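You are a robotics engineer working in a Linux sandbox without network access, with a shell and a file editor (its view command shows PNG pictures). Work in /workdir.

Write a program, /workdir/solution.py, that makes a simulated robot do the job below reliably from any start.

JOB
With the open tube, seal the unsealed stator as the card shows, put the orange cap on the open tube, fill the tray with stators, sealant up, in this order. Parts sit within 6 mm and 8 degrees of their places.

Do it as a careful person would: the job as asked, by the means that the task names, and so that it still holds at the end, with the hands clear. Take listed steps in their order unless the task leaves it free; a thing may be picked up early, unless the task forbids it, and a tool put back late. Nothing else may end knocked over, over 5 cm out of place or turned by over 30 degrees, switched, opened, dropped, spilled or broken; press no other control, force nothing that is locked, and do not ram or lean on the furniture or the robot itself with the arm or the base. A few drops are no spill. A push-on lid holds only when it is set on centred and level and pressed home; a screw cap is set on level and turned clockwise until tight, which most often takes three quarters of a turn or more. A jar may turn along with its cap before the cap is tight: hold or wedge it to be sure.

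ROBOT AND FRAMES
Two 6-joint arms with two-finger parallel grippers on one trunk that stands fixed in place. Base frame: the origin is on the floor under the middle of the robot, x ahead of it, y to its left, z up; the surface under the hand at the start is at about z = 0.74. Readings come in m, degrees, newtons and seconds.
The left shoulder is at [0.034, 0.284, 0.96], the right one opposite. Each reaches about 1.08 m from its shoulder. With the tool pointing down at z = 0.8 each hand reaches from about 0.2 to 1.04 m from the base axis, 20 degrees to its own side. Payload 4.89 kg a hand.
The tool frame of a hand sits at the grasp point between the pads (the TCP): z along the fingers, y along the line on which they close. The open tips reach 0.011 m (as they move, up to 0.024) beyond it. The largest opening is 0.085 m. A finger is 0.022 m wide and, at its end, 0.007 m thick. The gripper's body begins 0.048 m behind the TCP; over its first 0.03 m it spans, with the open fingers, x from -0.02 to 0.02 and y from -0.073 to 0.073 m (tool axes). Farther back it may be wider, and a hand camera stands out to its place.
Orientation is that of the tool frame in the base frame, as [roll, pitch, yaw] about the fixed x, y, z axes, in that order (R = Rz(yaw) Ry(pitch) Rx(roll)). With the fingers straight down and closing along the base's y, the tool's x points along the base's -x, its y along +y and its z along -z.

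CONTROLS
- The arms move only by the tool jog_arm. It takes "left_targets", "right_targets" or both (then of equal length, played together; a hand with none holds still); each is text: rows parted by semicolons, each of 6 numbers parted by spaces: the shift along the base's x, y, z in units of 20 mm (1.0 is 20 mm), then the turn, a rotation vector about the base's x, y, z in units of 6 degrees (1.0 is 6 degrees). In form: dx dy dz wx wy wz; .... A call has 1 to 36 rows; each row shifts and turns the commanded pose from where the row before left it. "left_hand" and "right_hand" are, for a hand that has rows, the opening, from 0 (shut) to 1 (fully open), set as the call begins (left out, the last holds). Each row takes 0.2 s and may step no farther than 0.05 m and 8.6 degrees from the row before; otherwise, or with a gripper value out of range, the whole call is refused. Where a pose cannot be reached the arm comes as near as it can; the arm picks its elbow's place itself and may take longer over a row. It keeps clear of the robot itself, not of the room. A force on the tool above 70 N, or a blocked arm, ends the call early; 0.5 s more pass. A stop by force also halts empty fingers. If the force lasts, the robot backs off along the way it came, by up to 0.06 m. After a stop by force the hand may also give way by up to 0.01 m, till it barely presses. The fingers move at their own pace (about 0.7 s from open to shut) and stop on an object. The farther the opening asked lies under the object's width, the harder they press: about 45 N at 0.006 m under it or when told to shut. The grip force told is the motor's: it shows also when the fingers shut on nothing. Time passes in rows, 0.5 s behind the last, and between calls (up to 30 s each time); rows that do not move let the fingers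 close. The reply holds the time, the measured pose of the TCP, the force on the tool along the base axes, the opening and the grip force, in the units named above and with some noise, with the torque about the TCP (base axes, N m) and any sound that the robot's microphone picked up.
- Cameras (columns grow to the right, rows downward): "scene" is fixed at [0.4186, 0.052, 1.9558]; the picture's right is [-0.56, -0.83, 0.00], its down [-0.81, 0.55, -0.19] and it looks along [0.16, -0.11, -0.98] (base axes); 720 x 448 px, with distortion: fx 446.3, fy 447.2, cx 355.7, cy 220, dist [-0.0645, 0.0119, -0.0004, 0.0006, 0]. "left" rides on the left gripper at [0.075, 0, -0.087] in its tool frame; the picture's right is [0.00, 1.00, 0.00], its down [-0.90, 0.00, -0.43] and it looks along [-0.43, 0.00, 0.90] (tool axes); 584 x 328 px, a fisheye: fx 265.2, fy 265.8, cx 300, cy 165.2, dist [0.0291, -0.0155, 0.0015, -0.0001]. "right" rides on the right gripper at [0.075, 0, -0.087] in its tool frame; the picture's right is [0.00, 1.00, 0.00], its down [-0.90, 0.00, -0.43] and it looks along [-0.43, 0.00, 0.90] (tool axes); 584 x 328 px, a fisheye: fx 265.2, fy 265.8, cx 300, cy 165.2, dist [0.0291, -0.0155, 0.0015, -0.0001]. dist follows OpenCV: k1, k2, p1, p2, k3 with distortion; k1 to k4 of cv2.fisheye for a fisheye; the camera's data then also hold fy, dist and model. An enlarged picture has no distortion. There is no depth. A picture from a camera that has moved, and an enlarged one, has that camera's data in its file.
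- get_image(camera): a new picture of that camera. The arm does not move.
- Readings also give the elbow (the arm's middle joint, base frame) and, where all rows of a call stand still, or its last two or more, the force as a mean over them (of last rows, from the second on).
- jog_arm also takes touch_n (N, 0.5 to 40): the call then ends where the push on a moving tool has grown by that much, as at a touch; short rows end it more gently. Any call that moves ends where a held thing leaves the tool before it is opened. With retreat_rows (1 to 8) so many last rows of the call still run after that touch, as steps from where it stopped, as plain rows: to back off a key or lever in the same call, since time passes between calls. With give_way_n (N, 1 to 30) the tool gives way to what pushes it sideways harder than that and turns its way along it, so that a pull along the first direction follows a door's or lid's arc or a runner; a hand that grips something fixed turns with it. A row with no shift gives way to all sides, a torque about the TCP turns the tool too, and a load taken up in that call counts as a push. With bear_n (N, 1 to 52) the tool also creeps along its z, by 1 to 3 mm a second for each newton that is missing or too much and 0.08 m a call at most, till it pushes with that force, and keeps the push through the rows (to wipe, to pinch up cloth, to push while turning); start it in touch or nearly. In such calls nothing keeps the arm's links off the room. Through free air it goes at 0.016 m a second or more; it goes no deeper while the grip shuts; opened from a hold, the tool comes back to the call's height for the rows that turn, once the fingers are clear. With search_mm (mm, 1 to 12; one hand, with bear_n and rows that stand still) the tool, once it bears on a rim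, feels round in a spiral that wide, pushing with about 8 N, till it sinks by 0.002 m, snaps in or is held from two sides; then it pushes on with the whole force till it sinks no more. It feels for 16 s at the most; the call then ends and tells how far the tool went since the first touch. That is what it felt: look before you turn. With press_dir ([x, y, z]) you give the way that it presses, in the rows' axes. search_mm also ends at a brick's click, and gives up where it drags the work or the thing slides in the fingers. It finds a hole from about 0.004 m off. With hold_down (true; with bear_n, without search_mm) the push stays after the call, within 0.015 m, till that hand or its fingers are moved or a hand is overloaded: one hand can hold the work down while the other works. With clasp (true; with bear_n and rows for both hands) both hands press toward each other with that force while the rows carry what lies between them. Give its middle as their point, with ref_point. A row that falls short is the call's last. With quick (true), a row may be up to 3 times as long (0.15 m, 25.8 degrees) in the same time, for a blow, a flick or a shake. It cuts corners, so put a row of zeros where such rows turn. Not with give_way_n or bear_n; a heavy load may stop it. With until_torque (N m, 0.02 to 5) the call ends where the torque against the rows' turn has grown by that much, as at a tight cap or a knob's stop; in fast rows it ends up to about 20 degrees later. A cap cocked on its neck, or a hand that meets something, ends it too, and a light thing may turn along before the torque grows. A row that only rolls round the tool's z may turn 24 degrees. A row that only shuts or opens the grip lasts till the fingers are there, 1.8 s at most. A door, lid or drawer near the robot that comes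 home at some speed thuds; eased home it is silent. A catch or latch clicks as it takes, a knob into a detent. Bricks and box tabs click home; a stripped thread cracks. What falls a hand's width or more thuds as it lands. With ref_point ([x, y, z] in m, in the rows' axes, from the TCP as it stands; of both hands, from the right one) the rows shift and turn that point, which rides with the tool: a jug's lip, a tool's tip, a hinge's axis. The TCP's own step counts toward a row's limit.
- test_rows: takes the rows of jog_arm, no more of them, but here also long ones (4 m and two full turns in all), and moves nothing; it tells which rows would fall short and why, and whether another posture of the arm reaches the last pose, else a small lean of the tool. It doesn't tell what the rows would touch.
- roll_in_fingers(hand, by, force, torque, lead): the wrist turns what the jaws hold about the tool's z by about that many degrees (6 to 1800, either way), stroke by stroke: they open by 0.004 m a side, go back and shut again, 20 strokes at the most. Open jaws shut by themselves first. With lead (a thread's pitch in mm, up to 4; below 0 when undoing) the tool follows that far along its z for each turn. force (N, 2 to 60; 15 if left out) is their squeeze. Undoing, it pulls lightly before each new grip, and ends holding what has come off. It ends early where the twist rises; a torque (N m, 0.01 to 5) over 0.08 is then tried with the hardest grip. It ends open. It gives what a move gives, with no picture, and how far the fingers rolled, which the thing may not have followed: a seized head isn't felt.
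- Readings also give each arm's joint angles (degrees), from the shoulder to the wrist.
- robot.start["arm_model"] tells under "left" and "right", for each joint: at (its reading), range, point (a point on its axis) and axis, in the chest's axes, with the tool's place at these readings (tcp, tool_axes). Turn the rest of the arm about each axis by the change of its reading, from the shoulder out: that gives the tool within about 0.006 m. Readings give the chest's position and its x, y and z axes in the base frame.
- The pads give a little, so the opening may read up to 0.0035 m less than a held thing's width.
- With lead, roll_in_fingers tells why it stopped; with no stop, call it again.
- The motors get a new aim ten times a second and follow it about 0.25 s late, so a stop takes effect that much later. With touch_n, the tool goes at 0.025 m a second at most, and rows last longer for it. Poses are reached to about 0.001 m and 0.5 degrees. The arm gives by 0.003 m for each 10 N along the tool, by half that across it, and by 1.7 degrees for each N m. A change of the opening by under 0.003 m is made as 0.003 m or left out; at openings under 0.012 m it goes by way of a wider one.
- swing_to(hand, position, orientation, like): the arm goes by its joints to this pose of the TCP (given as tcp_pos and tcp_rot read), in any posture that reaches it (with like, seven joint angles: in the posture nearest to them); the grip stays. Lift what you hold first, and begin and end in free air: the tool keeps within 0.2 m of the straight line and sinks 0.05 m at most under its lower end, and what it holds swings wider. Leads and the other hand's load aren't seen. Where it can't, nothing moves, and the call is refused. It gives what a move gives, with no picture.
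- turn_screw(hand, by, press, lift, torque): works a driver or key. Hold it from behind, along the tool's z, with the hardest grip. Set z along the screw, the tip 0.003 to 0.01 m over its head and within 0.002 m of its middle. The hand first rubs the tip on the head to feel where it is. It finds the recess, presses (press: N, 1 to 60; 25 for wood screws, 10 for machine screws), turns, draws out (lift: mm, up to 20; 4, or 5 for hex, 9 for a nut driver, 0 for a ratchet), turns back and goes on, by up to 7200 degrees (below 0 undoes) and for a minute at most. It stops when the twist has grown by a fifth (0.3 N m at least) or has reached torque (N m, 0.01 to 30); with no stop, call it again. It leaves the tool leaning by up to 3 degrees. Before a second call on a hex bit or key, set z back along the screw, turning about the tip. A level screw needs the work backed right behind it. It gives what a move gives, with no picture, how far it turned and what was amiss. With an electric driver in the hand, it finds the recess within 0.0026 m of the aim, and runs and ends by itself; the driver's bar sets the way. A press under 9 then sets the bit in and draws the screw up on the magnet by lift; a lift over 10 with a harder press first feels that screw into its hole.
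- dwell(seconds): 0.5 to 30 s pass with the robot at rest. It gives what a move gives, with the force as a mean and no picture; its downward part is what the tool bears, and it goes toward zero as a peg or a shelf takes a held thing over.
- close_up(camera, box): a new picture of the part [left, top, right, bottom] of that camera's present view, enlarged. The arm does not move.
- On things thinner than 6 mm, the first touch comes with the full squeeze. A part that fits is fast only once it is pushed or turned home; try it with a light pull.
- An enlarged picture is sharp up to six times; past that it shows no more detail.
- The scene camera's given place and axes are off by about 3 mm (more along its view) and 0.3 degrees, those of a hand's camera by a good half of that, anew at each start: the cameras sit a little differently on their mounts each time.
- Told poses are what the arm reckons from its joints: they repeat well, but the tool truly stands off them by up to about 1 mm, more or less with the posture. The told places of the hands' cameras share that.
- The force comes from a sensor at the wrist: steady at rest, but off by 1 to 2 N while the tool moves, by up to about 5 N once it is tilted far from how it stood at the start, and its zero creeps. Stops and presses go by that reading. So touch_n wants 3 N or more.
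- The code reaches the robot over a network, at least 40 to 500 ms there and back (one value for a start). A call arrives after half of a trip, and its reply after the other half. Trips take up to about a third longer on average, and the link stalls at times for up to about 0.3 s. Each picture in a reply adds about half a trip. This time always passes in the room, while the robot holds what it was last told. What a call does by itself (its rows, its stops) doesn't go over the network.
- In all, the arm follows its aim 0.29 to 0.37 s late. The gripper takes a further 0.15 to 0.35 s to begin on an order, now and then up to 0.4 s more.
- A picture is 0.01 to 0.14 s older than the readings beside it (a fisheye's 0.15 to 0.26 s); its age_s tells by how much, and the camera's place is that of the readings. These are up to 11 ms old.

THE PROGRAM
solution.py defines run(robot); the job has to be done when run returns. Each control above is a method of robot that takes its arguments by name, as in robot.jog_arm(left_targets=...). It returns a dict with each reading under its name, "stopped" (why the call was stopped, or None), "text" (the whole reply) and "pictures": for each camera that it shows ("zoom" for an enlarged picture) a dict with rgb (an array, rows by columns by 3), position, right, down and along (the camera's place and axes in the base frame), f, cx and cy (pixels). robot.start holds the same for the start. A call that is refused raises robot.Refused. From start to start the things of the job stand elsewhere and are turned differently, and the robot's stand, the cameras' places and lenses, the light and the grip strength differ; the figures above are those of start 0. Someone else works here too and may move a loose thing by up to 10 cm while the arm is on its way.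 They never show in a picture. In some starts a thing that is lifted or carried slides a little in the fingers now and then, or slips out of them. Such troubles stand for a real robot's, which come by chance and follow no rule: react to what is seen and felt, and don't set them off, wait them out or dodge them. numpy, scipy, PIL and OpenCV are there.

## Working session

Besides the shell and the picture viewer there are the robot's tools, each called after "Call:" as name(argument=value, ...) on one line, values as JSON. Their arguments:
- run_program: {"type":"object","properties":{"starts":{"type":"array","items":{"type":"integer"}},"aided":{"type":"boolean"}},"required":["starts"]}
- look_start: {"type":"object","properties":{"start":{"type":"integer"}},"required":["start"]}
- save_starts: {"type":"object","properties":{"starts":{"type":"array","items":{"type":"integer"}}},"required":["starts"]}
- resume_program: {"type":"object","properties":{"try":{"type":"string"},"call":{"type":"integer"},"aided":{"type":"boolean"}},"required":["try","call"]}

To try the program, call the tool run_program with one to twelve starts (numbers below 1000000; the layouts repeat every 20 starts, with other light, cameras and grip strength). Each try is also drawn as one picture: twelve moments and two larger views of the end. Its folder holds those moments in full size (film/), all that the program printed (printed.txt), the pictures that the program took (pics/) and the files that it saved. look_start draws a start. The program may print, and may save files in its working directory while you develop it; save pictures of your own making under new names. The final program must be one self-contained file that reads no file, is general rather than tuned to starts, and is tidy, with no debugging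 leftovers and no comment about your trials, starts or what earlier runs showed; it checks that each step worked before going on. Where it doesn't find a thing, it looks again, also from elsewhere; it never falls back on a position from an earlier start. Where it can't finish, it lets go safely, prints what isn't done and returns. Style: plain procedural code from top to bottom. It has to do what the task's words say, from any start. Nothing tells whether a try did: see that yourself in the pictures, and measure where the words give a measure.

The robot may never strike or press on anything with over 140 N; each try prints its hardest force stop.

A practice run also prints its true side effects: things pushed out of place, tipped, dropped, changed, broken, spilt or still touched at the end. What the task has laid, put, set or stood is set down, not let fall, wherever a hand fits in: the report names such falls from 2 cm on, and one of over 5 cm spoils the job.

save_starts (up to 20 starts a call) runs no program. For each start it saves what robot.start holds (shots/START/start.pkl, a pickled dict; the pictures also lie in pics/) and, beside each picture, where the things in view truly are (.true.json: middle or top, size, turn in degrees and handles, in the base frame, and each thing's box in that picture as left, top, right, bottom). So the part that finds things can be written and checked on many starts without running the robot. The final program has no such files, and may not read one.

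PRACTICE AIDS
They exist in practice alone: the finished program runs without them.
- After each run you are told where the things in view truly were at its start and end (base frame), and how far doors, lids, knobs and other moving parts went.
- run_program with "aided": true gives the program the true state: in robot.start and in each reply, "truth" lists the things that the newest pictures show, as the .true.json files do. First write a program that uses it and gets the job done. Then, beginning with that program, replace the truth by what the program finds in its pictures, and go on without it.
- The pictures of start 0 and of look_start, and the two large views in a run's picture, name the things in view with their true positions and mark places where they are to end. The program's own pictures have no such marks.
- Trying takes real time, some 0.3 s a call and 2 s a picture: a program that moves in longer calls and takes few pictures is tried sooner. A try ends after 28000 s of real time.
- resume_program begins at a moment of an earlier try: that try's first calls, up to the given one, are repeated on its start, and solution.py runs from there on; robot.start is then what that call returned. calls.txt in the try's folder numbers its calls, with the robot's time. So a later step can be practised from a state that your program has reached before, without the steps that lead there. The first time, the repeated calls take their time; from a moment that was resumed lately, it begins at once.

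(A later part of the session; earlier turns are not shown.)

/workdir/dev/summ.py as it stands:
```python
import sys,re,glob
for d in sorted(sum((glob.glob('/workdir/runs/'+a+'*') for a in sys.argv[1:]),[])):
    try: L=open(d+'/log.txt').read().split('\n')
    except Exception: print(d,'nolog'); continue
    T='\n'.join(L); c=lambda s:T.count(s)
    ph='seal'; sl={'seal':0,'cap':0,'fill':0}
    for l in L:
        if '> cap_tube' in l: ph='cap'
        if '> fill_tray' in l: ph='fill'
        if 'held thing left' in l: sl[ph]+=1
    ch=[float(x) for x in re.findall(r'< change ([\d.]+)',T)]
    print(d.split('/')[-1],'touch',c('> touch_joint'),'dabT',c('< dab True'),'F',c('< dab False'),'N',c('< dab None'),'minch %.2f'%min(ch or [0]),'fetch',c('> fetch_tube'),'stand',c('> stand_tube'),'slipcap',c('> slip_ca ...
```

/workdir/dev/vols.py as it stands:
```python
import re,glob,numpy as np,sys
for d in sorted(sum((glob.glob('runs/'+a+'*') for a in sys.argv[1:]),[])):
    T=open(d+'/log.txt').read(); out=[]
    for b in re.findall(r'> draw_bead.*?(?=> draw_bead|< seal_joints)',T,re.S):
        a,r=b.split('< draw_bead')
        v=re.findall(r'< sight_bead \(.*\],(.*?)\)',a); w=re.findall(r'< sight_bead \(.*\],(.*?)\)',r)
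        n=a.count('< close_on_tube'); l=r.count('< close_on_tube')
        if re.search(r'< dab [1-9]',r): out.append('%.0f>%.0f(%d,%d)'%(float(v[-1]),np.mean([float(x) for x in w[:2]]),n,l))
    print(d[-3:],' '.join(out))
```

View /tmp/m.png

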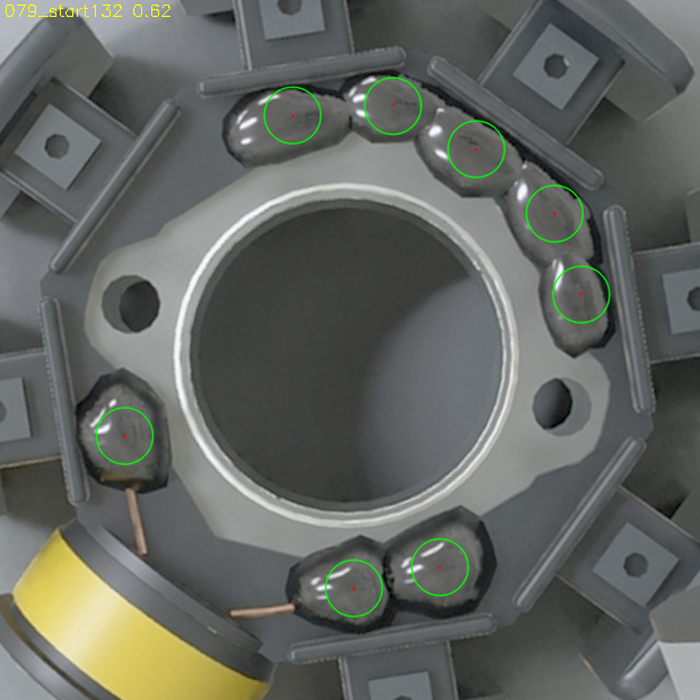

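Call:
run_program(starts=[137,143,144,145,146,147,148,149,150,151,152,153])

```text
start 137: the program ran to its end; ended at 993 s after 610 calls; force stops 0; side effects: none; picture: runs/080_start137/film.png
truly, at the start (base frame, m): open tube middle [0.437, 0.172, 0.75], turned -84.0 degrees; unsealed stator middle [0.436, 0.004, 0.753], turned -18.0 degrees; taped stator middle [0.451, 0.345, 0.753], turned 137.0 degrees; taped stator middle [0.658, 0.316, 0.753], turned -82.0 degrees; taped stator middle [0.848, 0.336, 0.753], turned -28.0 degrees; taped stator middle [0.454, 0.496, 0.753], turned -71.0 degrees; taped stator middle [0.614, 0.478, 0.753], turned -30.0 degrees; taped stator middle [0.737, 0.521, 0.753], turned 76.0 degrees; taped stator middle [0.758, -0.31, 0.753], turned 52.0 degrees; taped stator middle [0.606, -0.294, 0.753], turned -56.0 degrees; taped stator middle [0.596, -0.465, 0.753], turned 108.0 degrees; taped stator middle [0.484, -0.476, 0.753], turned -173.0 degrees; taped stator middle [0.455, -0.233, 0.753], turned -102.0 degrees; orange cap middle [0.448, -0.135, 0.76], turned -88.0 degrees; batch stator tray middle [0.71, 0.02, 0.758], turned 0.0 degrees
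truly, at the end (base frame, m): open tube middle [0.436, 0.175, 0.75], turned -84.0 degrees; taped stator middle [0.59, -0.147, 0.754], turned 34.0 degrees; unsealed stator middle [0.71, -0.038, 0.754], turned -123.0 degrees; taped stator middle [0.711, 0.071, 0.754], turned 138.0 degrees; taped stator middle [0.829, 0.182, 0.754], turned -78.0 degrees; taped stator middle [0.59, 0.071, 0.754], turned -27.0 degrees; taped stator middle [0.59, 0.183, 0.754], turned -71.0 degrees; taped stator middle [0.709, 0.181, 0.754], turned -120.0 degrees; taped stator middle [0.831, 0.071, 0.754], turned 75.0 degrees; taped stator middle [0.71, -0.15, 0.754], turned 142.0 degrees; taped stator middle [0.83, -0.146, 0.754], turned -57.0 degrees; taped stator middle [0.829, -0.037, 0.754], turned -99.0 degrees; taped stator middle [0.59, -0.037, 0.754], turned -102.0 degrees; yellow plug middle [0.435, 0.68, 0.746], turned 90.0 degrees; green plug middle [0.5, 0.69, 0.746], turned 90.0 degrees; white plug middle [0.565, 0.68, 0.746], turned 90.0 degrees

start 143: the program ran to its end; ended at 1001 s after 593 calls; force stops 0; side effects: none; picture: runs/080_start143/film.png
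truly, at the start (base frame, m): open tube middle [0.496, 0.051, 0.75], turned -80.0 degrees; unsealed stator middle [0.487, -0.155, 0.753], turned -94.0 degrees; taped stator middle [0.517, 0.279, 0.753], turned 64.0 degrees; taped stator middle [0.644, 0.216, 0.753], turned -84.0 degrees; taped stator middle [0.906, 0.233, 0.753], turned 61.0 degrees; taped stator middle [0.615, 0.486, 0.753], turned -20.0 degrees; taped stator middle [0.662, 0.336, 0.753], turned -40.0 degrees; taped stator middle [0.855, 0.406, 0.753], turned 88.0 degrees; taped stator middle [0.625, -0.418, 0.753], turned 130.0 degrees; taped stator middle [0.811, -0.385, 0.753], turned 104.0 degrees; taped stator middle [0.838, -0.536, 0.753], turned -93.0 degrees; taped stator middle [0.495, -0.599, 0.753], turned -95.0 degrees; taped stator middle [0.668, -0.544, 0.753], turned -112.0 degrees; orange cap middle [0.525, -0.256, 0.76], turned -84.0 degrees; batch stator tray middle [0.76, -0.08, 0.758], turned 0.0 degrees; white plug middle [0.615, 0.58, 0.746], turned 90.0 degrees
truly, at the end (base frame, m): open tube middle [0.496, 0.054, 0.75], turned -80.0 degrees; taped stator middle [0.638, -0.247, 0.754], turned 157.0 degrees; unsealed stator middle [0.638, -0.134, 0.754], turned -95.0 degrees; taped stator middle [0.641, 0.083, 0.754], turned 64.0 degrees; taped stator middle [0.881, 0.082, 0.754], turned -81.0 degrees; taped stator middle [0.879, -0.029, 0.754], turned 60.0 degrees; taped stator middle [0.758, -0.028, 0.754], turned -20.0 degrees; taped stator middle [0.761, 0.083, 0.754], turned -129.0 degrees; taped stator middle [0.637, -0.027, 0.754], turned 88.0 degrees; taped stator middle [0.759, -0.246, 0.754], turned -140.0 degrees; taped stator middle [0.875, -0.249, 0.754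], turned 104.0 degrees; taped stator middle [0.878, -0.137, 0.754], turned -33.0 degrees; taped stator middle [0.757, -0.136, 0.754], turned -52.0 degrees; yellow plug middle [0.485, 0.58, 0.746], turned 90.0 degrees; green plug middle [0.55, 0.59, 0.746], turned 90.0 degrees; white plug middle [0.615, 0.58, 0.746], turned 90.0 degrees

start 144: the program ran to its end; ended at 1421 s after 706 calls; force stops 0; side effects: none; picture: runs/080_start144/film.png
truly, at the start (base frame, m): open tube middle [0.406, 0.021, 0.75], turned -80.0 degrees; unsealed stator middle [0.412, -0.129, 0.753], turned -4.0 degrees; taped stator middle [0.424, 0.23, 0.753], turned 31.0 degrees; taped stator middle [0.651, 0.259, 0.753], turned -77.0 degrees; taped stator middle [0.786, 0.262, 0.753], turned 147.0 degrees; taped stator middle [0.384, 0.366, 0.753], turned -65.0 degrees; taped stator middle [0.567, 0.458, 0.753], turned -71.0 degrees; taped stator middle [0.712, 0.387, 0.753], turned -176.0 degrees; taped stator middle [0.415, -0.373, 0.753], turned 91.0 degrees; taped stator middle [0.557, -0.397, 0.753], turned 44.0 degrees; taped stator middle [0.752, -0.432, 0.753], turned 133.0 degrees; taped stator middle [0.466, -0.537, 0.753], turned 126.0 degrees; taped stator middle [0.628, -0.544, 0.753], turned -159.0 degrees; orange cap middle [0.436, -0.285, 0.76], turned -84.0 degrees; batch stator tray middle [0.66, -0.08, 0.758], turned 0.0 degrees
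truly, at the end (base frame, m): open tube middle [0.405, 0.024, 0.75], turned -80.0 degrees; taped stator middle [0.542, -0.244, 0.754], turned 142.0 degrees; unsealed stator middle [0.541, -0.134, 0.754], turned -4.0 degrees; taped stator middle [0.541, -0.024, 0.754], turned 30.0 degrees; taped stator middle [0.783, 0.083, 0.754], turned -78.0 degrees; taped stator middle [0.783, -0.027, 0.754], turned 158.0 degrees; taped stator middle [0.663, -0.026, 0.754], turned -65.0 degrees; taped stator middle [0.542, 0.086, 0.754], turned -78.0 degrees; taped stator middle [0.664, 0.085, 0.754], turned 94.0 degrees; taped stator middle [0.781, -0.138, 0.754], turned 90.0 degrees; taped stator middle [0.779, -0.247, 0.754], turned 45.0 degrees; taped stator middle [0.659, -0.245, 0.754], turned -138.0 degrees; taped stator middle [0.662, -0.134, 0.754], turned 125.0 degrees; yellow plug middle [0.385, 0.58, 0.746], turned 90.0 degrees; green plug middle [0.45, 0.59, 0.746], turned 90.0 degrees; white plug middle [0.515, 0.58, 0.746], turned 90.0 degrees

start 145: the program ran to its end; ended at 937 s after 590 calls; force stops 0; side effects: none; picture: runs/080_start145/film.png
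truly, at the start (base frame, m): open tube middle [0.514, 0.086, 0.75], turned -92.0 degrees; unsealed stator middle [0.457, -0.104, 0.753], turned -87.0 degrees; taped stator middle [0.493, 0.252, 0.753], turned 61.0 degrees; taped stator middle [0.642, 0.236, 0.753], turned -89.0 degrees; taped stator middle [0.754, 0.222, 0.753], turned 45.0 degrees; taped stator middle [0.534, 0.404, 0.753], turned 155.0 degrees; taped stator middle [0.7, 0.426, 0.753], turned 168.0 degrees; taped stator middle [0.842, 0.375, 0.753], turned 79.0 degrees; taped stator middle [0.52, -0.403, 0.753], turned 128.0 degrees; taped stator middle [0.649, -0.392, 0.753], turned 42.0 degrees; taped stator middle [0.902, -0.415, 0.753], turned -37.0 degrees; taped stator middle [0.511, -0.573, 0.753], turned 92.0 degrees; taped stator middle [0.752, -0.555, 0.753], turned -169.0 degrees; orange cap middle [0.482, -0.219, 0.76], turned -96.0 degrees; batch stator tray middle [0.76, -0.08, 0.758], turned 0.0 degrees; white plug middle [0.615, 0.58, 0.746], turned 90.0 degrees
truly, at the end (base frame, m): open tube middle [0.513, 0.089, 0.75], turned -91.0 degrees; taped stator middle [0.643, -0.247, 0.754], turned 92.0 degrees; unsealed stator middle [0.761, -0.137, 0.754], turned -87.0 degrees; taped stator middle [0.76, -0.028, 0.754], turned 61.0 degrees; taped stator middle [0.758, 0.085, 0.754], turned -178.0 degrees; taped stator middle [0.878, 0.082, 0.754], turned 45.0 degrees; taped stator middle [0.881, -0.026, 0.754], turned 156.0 degrees; taped stator middle [0.64, -0.027, 0.754], turned 169.0 degrees; taped stator middle [0.639, 0.083, 0.754], turned 79.0 degrees; taped stator middle [0.761, -0.246, 0.754], turned -143.0 degrees; taped stator middle [0.88, -0.246, 0.754], turned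 42.0 degrees; taped stator middle [0.64, -0.137, 0.754], turned -36.0 degrees; taped stator middle [0.88, -0.137, 0.754], turned -93.0 degrees; yellow plug middle [0.485, 0.58, 0.746], turned 90.0 degrees; green plug middle [0.55, 0.59, 0.746], turned 90.0 degrees; white plug middle [0.615, 0.58, 0.746], turned 90.0 degrees

start 146: the program ran to its end; ended at 1043 s after 617 calls; force stops 0; side effects: none; picture: runs/080_start146/film.png
truly, at the start (base frame, m): open tube middle [0.41, 0.069, 0.75], turned -96.0 degrees; unsealed stator middle [0.403, -0.126, 0.753], turned -79.0 degrees; taped stator middle [0.395, 0.28, 0.753], turned 133.0 degrees; taped stator middle [0.545, 0.286, 0.753], turned -89.0 degrees; taped stator middle [0.677, 0.311, 0.753], turned 55.0 degrees; taped stator middle [0.422, 0.401, 0.753], turned 105.0 degrees; taped stator middle [0.556, 0.464, 0.753], turned -25.0 degrees; taped stator middle [0.753, 0.47, 0.753], turned -110.0 degrees; taped stator middle [0.495, -0.419, 0.753], turned 8.0 degrees; taped stator middle [0.6, -0.346, 0.753], turned 3.0 degrees; taped stator middle [0.722, -0.38, 0.753], turned -1.0 degrees; taped stator middle [0.376, -0.471, 0.753], turned -45.0 degrees; taped stator middle [0.624, -0.482, 0.753], turned -87.0 degrees; batch stator tray middle [0.66, -0.03, 0.758], turned 0.0 degrees; orange cap middle [0.353, -0.233, 0.76], turned -100.0 degrees
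truly, at the end (base frame, m): open tube middle [0.409, 0.073, 0.75], turned -97.0 degrees; taped stator middle [0.538, -0.194, 0.754], turned -42.0 degrees; unsealed stator middle [0.661, -0.085, 0.754], turned -79.0 degrees; taped stator middle [0.658, 0.022, 0.754], turned 133.0 degrees; taped stator middle [0.778, 0.131, 0.754], turned -89.0 degrees; taped stator middle [0.657, 0.133, 0.754], turned -34.0 degrees; taped stator middle [0.537, 0.025, 0.754], turned 105.0 degrees; taped stator middle [0.538, 0.132, 0.754], turned -24.0 degrees; taped stator middle [0.775, 0.023, 0.754], turned -110.0 degrees; taped stator middle [0.78, -0.086, 0.754], turned 9.0 degrees; taped stator middle [0.778, -0.197, 0.754], turned 3.0 degrees; taped stator middle [0.656, -0.198, 0.754], turned 88.0 degrees; taped stator middle [0.538, -0.086, 0.754], turned -44.0 degrees; yellow plug middle [0.385, 0.63, 0.746], turned 90.0 degrees; green plug middle [0.45, 0.64, 0.746], turned 90.0 degrees; white plug middle [0.515, 0.63, 0.746], turned 90.0 degrees

start 147: the program ran to its end; ended at 1172 s after 581 calls; force stops 0; side effects: none; picture: runs/080_start147/film.png
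truly, at the start (base frame, m): open tube middle [0.34, 0.035, 0.75], turned -75.0 degrees; unsealed stator middle [0.348, -0.18, 0.753], turned 48.0 degrees; taped stator middle [0.332, 0.181, 0.753], turned -89.0 degrees; taped stator middle [0.492, 0.156, 0.753], turned 4.0 degrees; taped stator middle [0.667, 0.18, 0.753], turned -159.0 degrees; taped stator middle [0.374, 0.346, 0.753], turned -74.0 degrees; taped stator middle [0.566, 0.34, 0.753], turned 164.0 degrees; taped stator middle [0.725, 0.307, 0.753], turned -140.0 degrees; taped stator middle [0.342, -0.443, 0.753], turned -104.0 degrees; taped stator middle [0.536, -0.447, 0.753], turned 67.0 degrees; taped stator middle [0.743, -0.469, 0.753], turned 98.0 degrees; taped stator middle [0.374, -0.618, 0.753], turned 173.0 degrees; taped stator middle [0.553, -0.582, 0.753], turned -41.0 degrees; orange cap middle [0.396, -0.267, 0.76], turned -79.0 degrees; batch stator tray middle [0.61, -0.13, 0.758], turned 0.0 degrees
truly, at the end (base frame, m): open tube middle [0.338, 0.037, 0.75], turned -75.0 degrees; unsealed stator middle [0.493, -0.301, 0.754], turned 49.0 degrees; taped stator middle [0.491, -0.19, 0.754], turned -88.0 degrees; taped stator middle [0.731, 0.031, 0.754], turned 34.0 degrees; taped stator middle [0.611, 0.03, 0.754], turned 112.0 degrees; taped stator middle [0.612, -0.078, 0.754], turned -74.0 degrees; taped stator middle [0.492, -0.08, 0.754], turned 165.0 degrees; taped stator middle [0.491, 0.03, 0.754], turned -141.0 degrees; taped stator middle [0.611, -0.187, 0.754], turned -104.0 degrees; taped stator middle [0.735, -0.298, 0.754], turned 68.0 degrees; taped stator middle [0.732, -0.078, 0.754], turned 99.0 degrees; taped stator middle [0.733, -0.186, 0.754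], turned 173.0 degrees; taped stator middle [0.612, -0.298, 0.754], turned 50.0 degrees; green plug middle [0.4, 0.54, 0.746], turned 90.0 degrees; white plug middle [0.465, 0.53, 0.746], turned 90.0 degrees; yellow plug middle [0.335, 0.53, 0.746], turned 90.0 degrees

start 148: the program ran to its end; ended at 1024 s after 602 calls; force stops 0; side effects: none; picture: runs/080_start148/film.png
truly, at the start (base frame, m): open tube middle [0.472, 0.139, 0.75], turned -91.0 degrees; unsealed stator middle [0.49, -0.016, 0.753], turned -9.0 degrees; taped stator middle [0.452, 0.353, 0.753], turned -11.0 degrees; taped stator middle [0.675, 0.318, 0.753], turned -103.0 degrees; taped stator middle [0.802, 0.371, 0.753], turned 157.0 degrees; taped stator middle [0.535, 0.532, 0.753], turned 177.0 degrees; taped stator middle [0.564, 0.339, 0.753], turned -14.0 degrees; taped stator middle [0.809, 0.53, 0.753], turned -39.0 degrees; taped stator middle [0.477, -0.244, 0.753], turned 18.0 degrees; taped stator middle [0.594, -0.312, 0.753], turned -4.0 degrees; taped stator middle [0.862, -0.399, 0.753], turned -4.0 degrees; taped stator middle [0.539, -0.512, 0.753], turned -177.0 degrees; taped stator middle [0.736, -0.429, 0.753], turned 100.0 degrees; orange cap middle [0.442, -0.167, 0.76], turned -95.0 degrees; batch stator tray middle [0.76, 0.02, 0.758], turned 0.0 degrees
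truly, at the end (base frame, m): open tube middle [0.471, 0.14, 0.75], turned -91.0 degrees; taped stator middle [0.637, -0.146, 0.754], turned 24.0 degrees; unsealed stator middle [0.758, -0.036, 0.754], turned -10.0 degrees; taped stator middle [0.639, 0.075, 0.754], turned -11.0 degrees; taped stator middle [0.879, 0.184, 0.754], turned -102.0 degrees; taped stator middle [0.761, 0.183, 0.754], turned 67.0 degrees; taped stator middle [0.759, 0.075, 0.754], turned 176.0 degrees; taped stator middle [0.878, 0.074, 0.754], turned -14.0 degrees; taped stator middle [0.64, 0.185, 0.754], turned -39.0 degrees; taped stator middle [0.639, -0.036, 0.754], turned 18.0 degrees; taped stator middle [0.877, -0.146, 0.754], turned -3.0 degrees; taped stator middle [0.757, -0.147, 0.754], turned 11.0 degrees; taped stator middle [0.879, -0.037, 0.754], turned 3.0 degrees; yellow plug middle [0.485, 0.68, 0.746], turned 90.0 degrees; green plug middle [0.55, 0.69, 0.746], turned 90.0 degrees; white plug middle [0.615, 0.68, 0.746], turned 90.0 degrees

start 149: the program ran to its end; ended at 1107 s after 587 calls; force stops 0; side effects: none; picture: runs/080_start149/film.png
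truly, at the start (base frame, m): open tube middle [0.512, -0.038, 0.75], turned -94.0 degrees; unsealed stator middle [0.475, -0.209, 0.753], turned -6.0 degrees; taped stator middle [0.466, 0.17, 0.753], turned 156.0 degrees; taped stator middle [0.732, 0.193, 0.753], turned 83.0 degrees; taped stator middle [0.844, 0.175, 0.753], turned -168.0 degrees; taped stator middle [0.591, 0.422, 0.753], turned -73.0 degrees; taped stator middle [0.611, 0.236, 0.753], turned 7.0 degrees; taped stator middle [0.757, 0.334, 0.753], turned -118.0 degrees; taped stator middle [0.481, -0.449, 0.753], turned -73.0 degrees; taped stator middle [0.61, -0.424, 0.753], turned -83.0 degrees; taped stator middle [0.776, -0.44, 0.753], turned -111.0 degrees; taped stator middle [0.497, -0.608, 0.753], turned 111.0 degrees; taped stator middle [0.681, -0.61, 0.753], turned 152.0 degrees; orange cap middle [0.471, -0.343, 0.76], turned -98.0 degrees; batch stator tray middle [0.76, -0.13, 0.758], turned 0.0 degrees
truly, at the end (base frame, m): open tube middle [0.514, -0.036, 0.75], turned -94.0 degrees; taped stator middle [0.642, -0.3, 0.754], turned 111.0 degrees; unsealed stator middle [0.761, -0.188, 0.754], turned 56.0 degrees; taped stator middle [0.639, -0.19, 0.754], turned 157.0 degrees; taped stator middle [0.878, 0.03, 0.754], turned 83.0 degrees; taped stator middle [0.758, -0.081, 0.754], turned -168.0 degrees; taped stator middle [0.639, -0.079, 0.754], turned -73.0 degrees; taped stator middle [0.758, 0.032, 0.754], turned -83.0 degrees; taped stator middle [0.639, 0.031, 0.754], turned -118.0 degrees; taped stator middle [0.88, -0.078, 0.754], turned -74.0 degrees; taped stator middle [0.759, -0.298, 0.754], turned 37.0 degrees; taped stator middle [0.881, -0.295, 0.754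], turned -110.0 degrees; taped stator middle [0.881, -0.186, 0.754], turned -132.0 degrees; yellow plug middle [0.485, 0.53, 0.746], turned 90.0 degrees; green plug middle [0.55, 0.54, 0.746], turned 90.0 degrees; white plug middle [0.615, 0.53, 0.746], turned 90.0 degrees

start 150: the program ran to its end; ended at 1251 s after 633 calls; force stops 0; side effects: none; picture: runs/080_start150/film.png
truly, at the start (base frame, m): open tube middle [0.467, 0.065, 0.75], turned -87.0 degrees; unsealed stator middle [0.482, -0.117, 0.753], turned 143.0 degrees; taped stator middle [0.496, 0.238, 0.753], turned 106.0 degrees; taped stator middle [0.616, 0.21, 0.753], turned -86.0 degrees; taped stator middle [0.893, 0.222, 0.753], turned -7.0 degrees; taped stator middle [0.583, 0.469, 0.753], turned 114.0 degrees; taped stator middle [0.738, 0.255, 0.753], turned 90.0 degrees; taped stator middle [0.752, 0.421, 0.753], turned 119.0 degrees; taped stator middle [0.508, -0.392, 0.753], turned -14.0 degrees; taped stator middle [0.628, -0.395, 0.753], turned 7.0 degrees; taped stator middle [0.868, -0.436, 0.753], turned 124.0 degrees; taped stator middle [0.488, -0.605, 0.753], turned 159.0 degrees; taped stator middle [0.647, -0.543, 0.753], turned -173.0 degrees; batch stator tray middle [0.76, -0.08, 0.758], turned 0.0 degrees; orange cap middle [0.458, -0.242, 0.76], turned -91.0 degrees
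truly, at the end (base frame, m): open tube middle [0.467, 0.067, 0.75], turned -87.0 degrees; taped stator middle [0.64, -0.246, 0.754], turned -142.0 degrees; unsealed stator middle [0.64, -0.135, 0.754], turned 144.0 degrees; taped stator middle [0.641, 0.081, 0.754], turned 106.0 degrees; taped stator middle [0.879, 0.084, 0.754], turned -58.0 degrees; taped stator middle [0.757, -0.028, 0.754], turned -8.0 degrees; taped stator middle [0.639, -0.029, 0.754], turned 114.0 degrees; taped stator middle [0.759, 0.084, 0.754], turned -1.0 degrees; taped stator middle [0.879, -0.028, 0.754], turned 120.0 degrees; taped stator middle [0.758, -0.134, 0.754], turned -14.0 degrees; taped stator middle [0.88, -0.247, 0.754], turned 10.0 degrees; taped stator middle [0.759, -0.247, 0.754], turned -145.0 degrees; taped stator middle [0.879, -0.136, 0.754], turned -125.0 degrees; yellow plug middle [0.485, 0.58, 0.746], turned 90.0 degrees; green plug middle [0.55, 0.59, 0.746], turned 90.0 degrees; white plug middle [0.615, 0.58, 0.746], turned 90.0 degrees

start 151: the program ran to its end; ended at 1211 s after 631 calls; force stops 0; side effects: none; picture: runs/080_start151/film.png
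truly, at the start (base frame, m): open tube middle [0.465, 0.062, 0.75], turned -83.0 degrees; unsealed stator middle [0.429, -0.094, 0.753], turned 7.0 degrees; taped stator middle [0.476, 0.249, 0.753], turned -127.0 degrees; taped stator middle [0.618, 0.217, 0.753], turned -90.0 degrees; taped stator middle [0.836, 0.236, 0.753], turned 152.0 degrees; taped stator middle [0.442, 0.38, 0.753], turned 77.0 degrees; taped stator middle [0.65, 0.373, 0.753], turned -21.0 degrees; taped stator middle [0.779, 0.432, 0.753], turned -80.0 degrees; taped stator middle [0.496, -0.427, 0.753], turned -157.0 degrees; taped stator middle [0.618, -0.452, 0.753], turned 64.0 degrees; taped stator middle [0.783, -0.399, 0.753], turned 125.0 degrees; taped stator middle [0.483, -0.571, 0.753], turned 65.0 degrees; taped stator middle [0.769, -0.594, 0.753], turned 173.0 degrees; orange cap middle [0.481, -0.245, 0.76], turned -87.0 degrees; batch stator tray middle [0.71, -0.08, 0.758], turned 0.0 degrees
truly, at the end (base frame, m): open tube middle [0.464, 0.064, 0.75], turned -82.0 degrees; taped stator middle [0.591, -0.244, 0.754], turned 65.0 degrees; unsealed stator middle [0.71, -0.135, 0.754], turned 7.0 degrees; taped stator middle [0.713, 0.084, 0.754], turned 143.0 degrees; taped stator middle [0.831, 0.083, 0.754], turned -91.0 degrees; taped stator middle [0.832, -0.028, 0.754], turned 154.0 degrees; taped stator middle [0.711, -0.027, 0.754], turned 76.0 degrees; taped stator middle [0.593, 0.086, 0.754], turned -21.0 degrees; taped stator middle [0.592, -0.024, 0.754], turned -80.0 degrees; taped stator middle [0.709, -0.245, 0.754], turned -68.0 degrees; taped stator middle [0.83, -0.248, 0.754], turned 59.0 degrees; taped stator middle [0.591, -0.134, 0.754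], turned 126.0 degrees; taped stator middle [0.832, -0.135, 0.754], turned 172.0 degrees; yellow plug middle [0.435, 0.58, 0.746], turned 90.0 degrees; green plug middle [0.5, 0.59, 0.746], turned 90.0 degrees; white plug middle [0.565, 0.58, 0.746], turned 90.0 degrees

start 152: the program ran to its end; ended at 1190 s after 609 calls; force stops 0; side effects: none; picture: runs/080_start152/film.png
truly, at the start (base frame, m): open tube middle [0.426, 0.008, 0.75], turned -89.0 degrees; unsealed stator middle [0.433, -0.204, 0.753], turned -146.0 degrees; taped stator middle [0.462, 0.21, 0.753], turned -66.0 degrees; taped stator middle [0.594, 0.183, 0.753], turned -100.0 degrees; taped stator middle [0.827, 0.177, 0.753], turned 31.0 degrees; taped stator middle [0.457, 0.391, 0.753], turned -16.0 degrees; taped stator middle [0.6, 0.323, 0.753], turned -106.0 degrees; taped stator middle [0.885, 0.314, 0.753], turned -88.0 degrees; taped stator middle [0.471, -0.491, 0.753], turned 171.0 degrees; taped stator middle [0.588, -0.482, 0.753], turned 18.0 degrees; taped stator middle [0.727, -0.421, 0.753], turned -7.0 degrees; taped stator middle [0.453, -0.638, 0.753], turned -162.0 degrees; taped stator middle [0.692, -0.609, 0.753], turned 164.0 degrees; orange cap middle [0.409, -0.299, 0.76], turned -93.0 degrees; batch stator tray middle [0.71, -0.13, 0.758], turned 0.0 degrees
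truly, at the end (base frame, m): open tube middle [0.426, 0.011, 0.75], turned -88.0 degrees; taped stator middle [0.591, -0.296, 0.754], turned -167.0 degrees; unsealed stator middle [0.709, -0.187, 0.754], turned -146.0 degrees; taped stator middle [0.709, 0.034, 0.754], turned -156.0 degrees; taped stator middle [0.825, 0.034, 0.754], turned -99.0 degrees; taped stator middle [0.587, -0.188, 0.754], turned 31.0 degrees; taped stator middle [0.706, -0.077, 0.754], turned -15.0 degrees; taped stator middle [0.587, 0.033, 0.754], turned -105.0 degrees; taped stator middle [0.587, -0.078, 0.754], turned -88.0 degrees; taped stator middle [0.829, -0.186, 0.754], turned 170.0 degrees; taped stator middle [0.711, -0.299, 0.754], turned 108.0 degrees; taped stator middle [0.829, -0.296, 0.754], turned 22.0 degrees; taped stator middle [0.831, -0.076, 0.754], turned -162.0 degrees; yellow plug middle [0.435, 0.53, 0.746], turned 90.0 degrees; green plug middle [0.5, 0.54, 0.746], turned 90.0 degrees; white plug middle [0.565, 0.53, 0.746], turned 90.0 degrees

start 153: the program ran to its end; ended at 1152 s after 623 calls; force stops 0; side effects: none; picture: runs/080_start153/film.png
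truly, at the start (base frame, m): open tube middle [0.43, 0.095, 0.75], turned -91.0 degrees; unsealed stator middle [0.446, -0.094, 0.753], turned -39.0 degrees; taped stator middle [0.454, 0.278, 0.753], turned -150.0 degrees; taped stator middle [0.637, 0.293, 0.753], turned -74.0 degrees; taped stator middle [0.766, 0.28, 0.753], turned -153.0 degrees; taped stator middle [0.437, 0.476, 0.753], turned 117.0 degrees; taped stator middle [0.59, 0.484, 0.753], turned -113.0 degrees; taped stator middle [0.766, 0.415, 0.753], turned -48.0 degrees; taped stator middle [0.48, -0.34, 0.753], turned 17.0 degrees; taped stator middle [0.608, -0.35, 0.753], turned 11.0 degrees; taped stator middle [0.799, -0.408, 0.753], turned 158.0 degrees; taped stator middle [0.466, -0.514, 0.753], turned -116.0 degrees; taped stator middle [0.625, -0.5, 0.753], turned 54.0 degrees; orange cap middle [0.4, -0.211, 0.76], turned -95.0 degrees; batch stator tray middle [0.71, -0.03, 0.758], turned 0.0 degrees
truly, at the end (base frame, m): open tube middle [0.43, 0.098, 0.75], turned -91.0 degrees; taped stator middle [0.589, -0.197, 0.754], turned -35.0 degrees; unsealed stator middle [0.588, -0.087, 0.754], turned -37.0 degrees; taped stator middle [0.711, 0.024, 0.754], turned -150.0 degrees; taped stator middle [0.711, 0.133, 0.754], turned -165.0 degrees; taped stator middle [0.831, 0.134, 0.754], turned -153.0 degrees; taped stator middle [0.592, 0.023, 0.754], turned 118.0 degrees; taped stator middle [0.83, 0.025, 0.754], turned -111.0 degrees; taped stator middle [0.591, 0.135, 0.754], turned -48.0 degrees; taped stator middle [0.709, -0.198, 0.754], turned 108.0 degrees; taped stator middle [0.83, -0.196, 0.754], turned 11.0 degrees; taped stator middle [0.829, -0.087, 0.754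], turned 158.0 degrees; taped stator middle [0.708, -0.087, 0.754], turned -56.0 degrees; yellow plug middle [0.435, 0.63, 0.746], turned 90.0 degrees; green plug middle [0.5, 0.64, 0.746], turned 90.0 degrees; white plug middle [0.565, 0.63, 0.746], turned 90.0 degrees
```

```bash
cd /workdir; rm -rf dev/parts_080; cp -r dev/parts dev/parts_080; sed -i "s/'dabT',c('< dab True'),'F',c('< dab False')/'given',len(re.findall('< dab [1-9]',T)),'zero',c('< dab 0')/" dev/summ.py; python3 dev/summ.py 080; python3 dev/vols.py 080
```

```text
080_start137 touch 8 given 8 zero 0 N 0 minch 0.54 fetch 0 stand 1 slipcap 1 press 1 0 seat 12 slips 1 0 0 | 
080_start143 touch 8 given 8 zero 0 N 0 minch 0.80 fetch 0 stand 1 slipcap 1 press 1 0 seat 12 slips 0 0 0 | 
080_start144 touch 8 given 8 zero 0 N 0 minch 0.71 fetch 0 stand 1 slipcap 1 press 1 0 seat 14 slips 0 0 2 | 
080_start145 touch 8 given 8 zero 0 N 0 minch 0.76 fetch 0 stand 1 slipcap 1 press 1 0 seat 12 slips 0 0 0 | 
080_start146 touch 8 given 8 zero 0 N 0 minch 0.67 fetch 0 stand 2 slipcap 1 press 1 0 seat 12 slips 1 1 0 | 
080_start147 touch 8 given 8 zero 0 N 0 minch 0.61 fetch 0 stand 1 slipcap 1 press 1 0 seat 12 slips 0 0 0 | 
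080_start148 touch 8 given 8 zero 0 N 0 minch 0.56 fetch 0 stand 1 slipcap 1 press 1 0 seat 12 slips 0 0 0 | 
080_start149 touch 8 given 8 zero 0 N 0 minch 0.72 fetch 0 stand 1 slipcap 1 press 1 0 seat 12 slips 0 0 0 | 
080_start150 touch 8 given 8 zero 1 N 0 minch 0.55 fetch 1 stand 1 slipcap 1 press 1 0 seat 12 slips 1 0 0 | 
080_start151 touch 8 given 8 zero 0 N 0 minch 0.73 fetch 0 stand 1 slipcap 1 press 1 0 seat 12 slips 0 0 1 | 
080_start152 touch 8 given 8 zero 0 N 0 minch 0.64 fetch 0 stand 2 slipcap 1 press 1 0 seat 12 slips 0 1 1 | 
080_start153 touch 8 given 8 zero 0 N 0 minch 0.55 fetch 0 stand 1 slipcap 1 press 1 0 seat 12 slips 0 0 0 | 
137 71>77(2,2) 61>59(3,1) 56>69(5,1) 62>62(3,2) 52>49(3,1) 72>83(3,3) 57>58(3,2) 57>60(4,1)
143 59>52(3,1) 60>59(3,1) 50>48(2,1) 65>61(2,1) 77>65(4,1) 55>51(4,1) 71>68(3,1) 50>49(2,1)
144 64>67(6,1) 57>56(2,1) 65>65(4,1) 50>56(3,1) 54>54(2,1) 63>60(3,1) 51>46(2,1) 61>58(3,1)
145 60>60(4,1) 62>65(2,1) 73>65(2,1) 56>57(3,1) 53>54(3,1) 64>64(2,1) 53>55(2,1) 60>58(2,1)
146 63>60(0,1) 70>70(3,1) 54>55(2,1) 58>58(3,1) 62>59(3,1) 60>53(3,1) 52>51(3,1) 54>52(2,1)
147 59>58(3,1) 67>68(3,1) 63>60(2,1) 68>65(2,1) 54>52(3,1) 54>54(2,1) 62>64(3,1) 63>58(1,1)
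148 52>48(4,2) 62>56(3,1) 55>52(1,1) 53>55(2,2) 53>50(2,1) 64>63(2,1) 59>57(2,1) 57>54(3,1)
149 51>50(3,1) 63>58(3,1) 55>51(3,1) 70>63(2,1) 54>50(2,1) 63>63(3,1) 64>57(3,1) 63>58(2,1)
150 59>57(5,1) 65>58(3,1) 56>53(0,1) 62>58(3,1) 59>55(3,1) 57>51(3,1) 54>50(3,1) 54>49(2,1)
151 59>59(5,1) 55>52(2,1) 56>52(4,1) 55>56(4,1) 54>53(3,1) 63>62(4,1) 71>69(3,1) 54>56(3,1)
152 78>71(3,1) 63>60(1,1) 51>48(3,1) 61>60(2,1) 75>68(2,1) 56>50(3,1) 62>57(4,1) 53>53(3,2)
153 54>50(4,2) 69>66(3,1) 64>61(3,2) 82>79(3,1) 68>65(3,1) 56>58(2,2) 53>49(3,2) 54>47(2,1)
```

```bash
cd /workdir && ls && cat dev/build.sh && wc -l dev/parts/* && cat dev/parts/p1.py dev/parts/p2a.py
```

```text
dev
pics
runs
shots
solution.py
start0
#!/bin/sh
cd /workdir; cat dev/parts/p1.py dev/parts/p2?.py dev/parts/p3?.py "$@" > solution.py; python3 -c "import ast;ast.parse(open('solution.py').read())"; wc -l solution.py
  157 dev/parts/p1.py
  131 dev/parts/p2a.py
   77 dev/parts/p2b.py
  139 dev/parts/p2c.py
  140 dev/parts/p3a.py
  274 dev/parts/p3b.py
  139 dev/parts/p3c.py
  153 dev/parts/p3d.py
 1210 total
"""Seal the bare stator's eight joints, cap the tube, and fill the tray with twelve stators."""
from types import SimpleNamespace

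import cv2
import numpy as np
from scipy.spatial.transform import Rotation

UP = np.array([0.0, 0.0, 1.0])
STILL = "0 0 0 0 0 0"
OPEN = 0.085
BASES = {"left": np.array([0.06, 0.42]), "right": np.array([0.06, -0.42])}
MOUNT = np.array([0.075, 0.0, -0.087])  # a hand's camera in its tool frame
WRIST = 0.242  # from the TCP back to the middle of the wrist
TABLE = 0.74
TRAY = np.array([0.1865, 0.226, 0.027])  # half length, half width and height of its outline
POCKETS = np.array([[x, y, 0.001] for x in (-0.12, 0, 0.12) for y in (-0.165, -0.055, 0.055, 0.165)])
# The card's red spots: radius (mm), angle from the tape, and the height (mm) to which the nozzle is lowered.
JOINTS = [(22.6, 160.0, 23.6), (22.6, 204.8, 23.6), (20.6, -33.9, 26.0), (20.6, 38.8, 26.0),
          (20.6, 60.8, 26.0), (21.8, 140.5, 23.3), (21.8, 228.0, 23.3), (21.8, 183.3, 23.3)]
BEAD = 50  # cubic millimetres on each joint, as on the stators that are sealed already
FLOW = 7.5  # cubic millimetres that a short squeeze gives for each newton past the tube's firmness

NECK, WAIST = 0.034, 0.0785  # from the tube's tip to where it may be held
DABBING = (70, -56)  # the bearing of the tube's tail and the elevation of its nozzle
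LANDING = np.array([-0.0005, 0.0002, 0.0])  # from the nozzle's tip to where the sealant lands

world = SimpleNamespace()


# Geometry

def heading(angle):
    return np.array([np.cos(np.radians(angle)), np.sin(np.radians(angle)), 0.0])


def bearing(vector):
    return np.degrees(np.arctan2(vector[1], vector[0]))


def wrap(angle, around=0.0):
    return around + (angle - around + 180) % 360 - 180


def apart(one, other):
    """Distance as seen from above."""
    return np.linalg.norm(np.asarray(one)[..., :2] - np.asarray(other)[..., :2], axis=-1)


def at_height(place, height):
    return np.r_[place[:2], height]


def attitude(yaw, tilt):
    """Tool axes: fingers down and leaning toward the bearing yaw by tilt, with the camera behind them."""
    return Rotation.from_euler("ZY", [yaw, 180 - tilt], degrees=True).as_matrix()


# Arms

def reading(hand, name):
    return np.array(world.readings[f"{hand}_{name}"], float)


def tool(hand):
    axes = Rotation.from_euler("xyz", reading(hand, "tcp_rot"), degrees=True).as_matrix()
    return reading(hand, "tcp_pos"), axes


def stance(hand):
    """Yaw and tilt of the tool; the yaw counts whole turns of the wrist."""
    axes, joints = tool(hand)[1], reading(hand, "joint angles")
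    twist = joints[6] - joints[0] if hand == "left" else joints[0] - joints[6]
    yaw = wrap(bearing(axes[:, 1]) - 90, twist)
    return yaw, np.degrees(np.arctan2(axes[:, 2] @ heading(yaw), -axes[2, 2]))


def holds(hand):
    return reading(hand, "gripper_force") > 2.5 and reading(hand, "width") > 0.005


def jog(hand, rows, opening=None, **guards):
    """Play the rows; tell whether they ran to their end."""
    if opening is not None:
        guards[f"{hand}_hand"] = float(np.clip(opening / OPEN, 0, 1))
    world.readings = world.robot.jog_arm(**{f"{hand}_targets": ";".join(rows)}, **guards)
    return not world.readings["stopped"]


def row(shift, turn=(0.0, 0.0, 0.0)):
    return " ".join(f"{value:.5f}" for value in np.r_[np.divide(shift, 0.02), np.degrees(turn) / 6])


def wall_margin(hand, place, yaw, tilt):
    """How much nearer to the wall on the right the forearm and the camera might come."""
    axes = attitude(yaw, tilt)
    wrist = place - WRIST * axes[:, 2]
    way = bearing(wrist[:2] - BASES[hand]) - np.degrees(np.arcsin(min(0.134 / apart(wrist, BASES[hand]), 1)))
    forearm = wrist + 0.19 * heading(way - 90) - 0.1 * heading(way)
    return min(forearm[1], (place + axes @ MOUNT)[1] - 0.02) - world.wall - 0.025


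def move(hand, place, yaw=None, tilt=None, opening=None, step=0.035, **guards):
    """Take the TCP to a place, straight unless the wall is near, and let it settle; tell whether it got there."""
    start, axes = tool(hand)
    first = np.array(stance(hand))
    last = np.array([first[0] if yaw is None else yaw, first[1] if tilt is None else tilt])
    count = int(max(np.linalg.norm(place - start) / step, np.linalg.norm(last - first) / 7)) + 1
    places, stances = np.linspace(start, place, count + 1), np.linspace(first, last, count + 1)
    margins = np.array([wall_margin(hand, point, *angles) for point, angles in zip(places, stances)])
    places[:, 1] += np.maximum(min(0, margins[0], margins[-1]) - margins, 0)
    rows = []
    for shift, angles in zip(np.diff(places, axis=0), stances[1:]):
        following = attitude(*angles)
        rows.append(row(shift, Rotation.from_matrix(following @ axes.T).as_rotvec()))
        axes = following
    rows += [STILL] * 2
    ran = all(jog(hand, rows[i:i + 36], opening, **guards) for i in range(0, len(rows), 36))
    return ran and np.linalg.norm(tool(hand)[0] - place) < 0.005


def lower(hand, place, force=4):
    """Go the last bit slowly, stopping at a touch."""
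    return move(hand, place, step=0.005, touch_n=force)


def rise(hand, height):
    tcp = tool(hand)[0]
    return tcp[2] > height or move(hand, at_height(tcp, height))


def grip(hand, opening):
    """Set the opening; tell whether something is held."""
    jog(hand, [STILL], opening)
    return holds(hand)


def pause(seconds):
    world.readings = world.robot.dwell(seconds=seconds)


def park(hand):
    rise(hand, TABLE + 0.13)
    move(hand, np.array([0.42, 0.5 if hand == "left" else world.wall + 0.27, TABLE + 0.34]), 0, 0, OPEN)


# Pictures

def project(view, points):
    """Pixels at which a picture shows points of the base frame."""
    x, y, z = np.moveaxis((points - view["position"]) @ view["axes"], -1, 0)
    radius = np.hypot(x, y) + 1e-12
    if view.get("model") == "fisheye":
        angle = np.arctan2(radius, z)
        scale = angle * np.polyval([*view["dist"][::-1], 1], angle ** 2) / radius
    else:
        scale = 1 / np.maximum(z, 1e-6)
    return np.stack([view["f"] * x * scale + view["cx"], view.get("fy", view["f"]) * y * scale + view["cy"]], -1)


def develop(picture):
    """A picture with its camera's axes and its three channels, all free of the exposure."""
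    red, green, blue = np.moveaxis(picture["rgb"].astype(np.float32) + 8, -1, 0)
    return dict(picture, position=np.array(picture["position"], float),
                axes=np.column_stack([picture["right"], picture["down"], picture["along"]]),
                light=np.log(red + green + blue), yellow=np.log((red + green) / 2 / blue), orange=np.log(red / green))


def photo(hand, place=None, radius=None):
    """A picture from a hand's camera, whole or enlarged around a place."""
    tcp, axes = tool(hand)
    if place is None:
        picture = world.robot.get_image(camera=hand)["pictures"][hand]
    else:
        lens, local = world.lens[hand], (place - tcp) @ axes
        half = np.clip(lens["f"] * radius / np.linalg.norm(local - MOUNT), 24, 150)
        middle = np.clip(project(lens, local), half, np.subtract(lens["light"].shape[::-1], half))
        box = [int(edge) for edge in np.r_[middle - half, middle + half]]
        picture = world.robot.close_up(camera=hand, box=box)["pictures"]["zoom"]
    view = develop(picture)
    view["position"] += axes @ world.mount_error[hand]
    return view


def look_down(hand, spot, tilt=-25):
    """A wide view from high over a spot, or from as near to that as the arm reaches."""
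    sideways = (-0.1, 0.55) if hand == "left" else (world.wall + 0.25, 0.05)
    eye = np.array([np.clip(spot[0], 0.42, 0.75), np.clip(spot[1], *sideways), TABLE + 0.43])
    tcp = eye - attitude(0, tilt) @ MOUNT
    stretch = (tcp - WRIST * attitude(0, tilt)[:, 2])[:2] - BASES[hand]
    tcp[:2] -= stretch * max(0, 1 - 0.8 / np.linalg.norm(stretch))
    rise(hand, TABLE + 0.12)
    move(hand, tcp, 0, tilt)
    return photo(hand)


def outlooks(hand, spot):
    """Wide views of a spot, each from somewhere else."""
    for shift in ((0.05, 0), (0.2, 0.08), (-0.05, -0.15), (-0.05, 0.18), (0.25, -0.18), (0.3, 0.25)):
        yield look_down(hand, spot[:2] + shift)


def sample(view, channel, points, blur=0.0):
    """A channel's values at points of the base frame, smoothed over blur; NaN outside the picture."""
    image = view[channel]
    sigma = blur * view["f"] / np.linalg.norm(points.reshape(-1, 3)[0] - view["position"])
    if sigma > 0.4:
        image = cv2.GaussianBlur(image, (0, 0), sigma)
    pixels = project(view, points).astype(np.float32).reshape(-1, points.shape[-2], 2)
    return cv2.remap(image, pixels, None, cv2.INTER_LINEAR, borderValue=np.nan).reshape(points.shape[:-1])


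def polar(radius, angle, height):
    """Points in metres, from radii and heights in millimetres and angles in degrees."""
    radius, angle, height = np.broadcast_arrays(radius, np.radians(angle), height)
    return np.stack([radius * np.cos(angle), radius * np.sin(angle), height], -1).reshape(-1, 3) / 1000


def unit(vectors):
    return vectors / np.linalg.norm(vectors, axis=-1, keepdims=True)


def frame(poses, eye=None):
    """Axes of a thing. A pose is x, y, z, then the yaw and the lean about the base's x and y.

    A round thing's pose ends with its axis instead: that is its z, and its x faces the eye.
    """
    if eye is not None:
        along = unit(poses[..., 3:])
        sideways = unit(np.cross(along, eye - poses[..., :3]))
        return np.stack([np.cross(sideways, along), sideways, along], -1)
    lean = Rotation.from_rotvec(np.radians(poses[..., [4, 5, 5]] * [1, 1, 0]))
    return (lean * Rotation.from_rotvec(np.radians(poses[..., 3:4]) * UP)).as_matrix()


def placed(poses, points, eye=None):
    return poses[..., None, :3] + points @ np.swapaxes(frame(poses, eye), -1, -2)


def likeness(views, model, poses, scale):
    """How well the pictures show a model at each pose, from -1 to 1.

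    A model lists pairs of points, the first higher than the second in a channel by about some contrast.
    """
    total = weights = 0.0
    for channel, high, low, contrast, weight in model(1000 * scale):
        for view in views:
            points = placed(poses, np.vstack([high, low]), view["position"] if model in ROUND else None)
            values = sample(view, channel, points, scale / 2)
            steps = np.nan_to_num(values[..., :len(high)] - values[..., len(high):]) / contrast
            total = total + weight * np.mean(steps / (1 + np.abs(steps)), -1)
            weights += weight
    return total / weights


def scatter(centre, reach, count):
    """Poses strewn evenly around one."""
    return centre + np.multiply(reach, np.random.default_rng(0).uniform(-1, 1, (count, len(centre))))


def fit(views, model, seeds, spread, scale, finest, count=300):
    """Breed the best poses, in ever smaller steps and ever finer detail; give the best and its likeness."""
    dice = np.random.default_rng(0)
    poses, spread = np.atleast_2d(seeds), np.array(spread, float)
    for _ in range(16):
        poses = poses[np.argsort(-likeness(views, model, poses, scale))[:count // 15]]
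        parents, aunts, uncles = poses[dice.integers(len(poses), size=(3, count))]
        poses = np.vstack([poses, parents + 0.5 * (aunts - uncles) * dice.integers(2, size=(count, 1))
                           + spread * dice.normal(size=parents.shape) * dice.random((count, 1))])
        if model in ROUND:
            poses[:, 3:] = unit(poses[:, 3:])
        spread, scale = spread * 0.8, max(finest, scale * 0.8)
    scores = likeness(views, model, poses, finest)
    return poses[np.argmax(scores)], scores.max()


def plan(centre, reach, cells):
    """A level square of points."""
    steps = np.linspace(-reach, reach, cells)
    return centre + np.stack(np.meshgrid(steps, steps, 0, indexing="ij"), -1)[:, :, 0]


def patches(view, centre, reach, level):
    """Points and area of each patch on a level square that is yellower than the bench by that much."""
    grid = plan(centre, reach, 500)
    mask = np.nan_to_num(sample(view, "yellow", grid), nan=-9) > np.median(view["yellow"]) + level
    count, labels = cv2.connectedComponents(mask.astype(np.uint8))
    points, labels = grid[mask], labels[mask]
    return [(points[labels == label], np.sum(labels == label) * (reach / 250) ** 2) for label in range(1, count)]
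```

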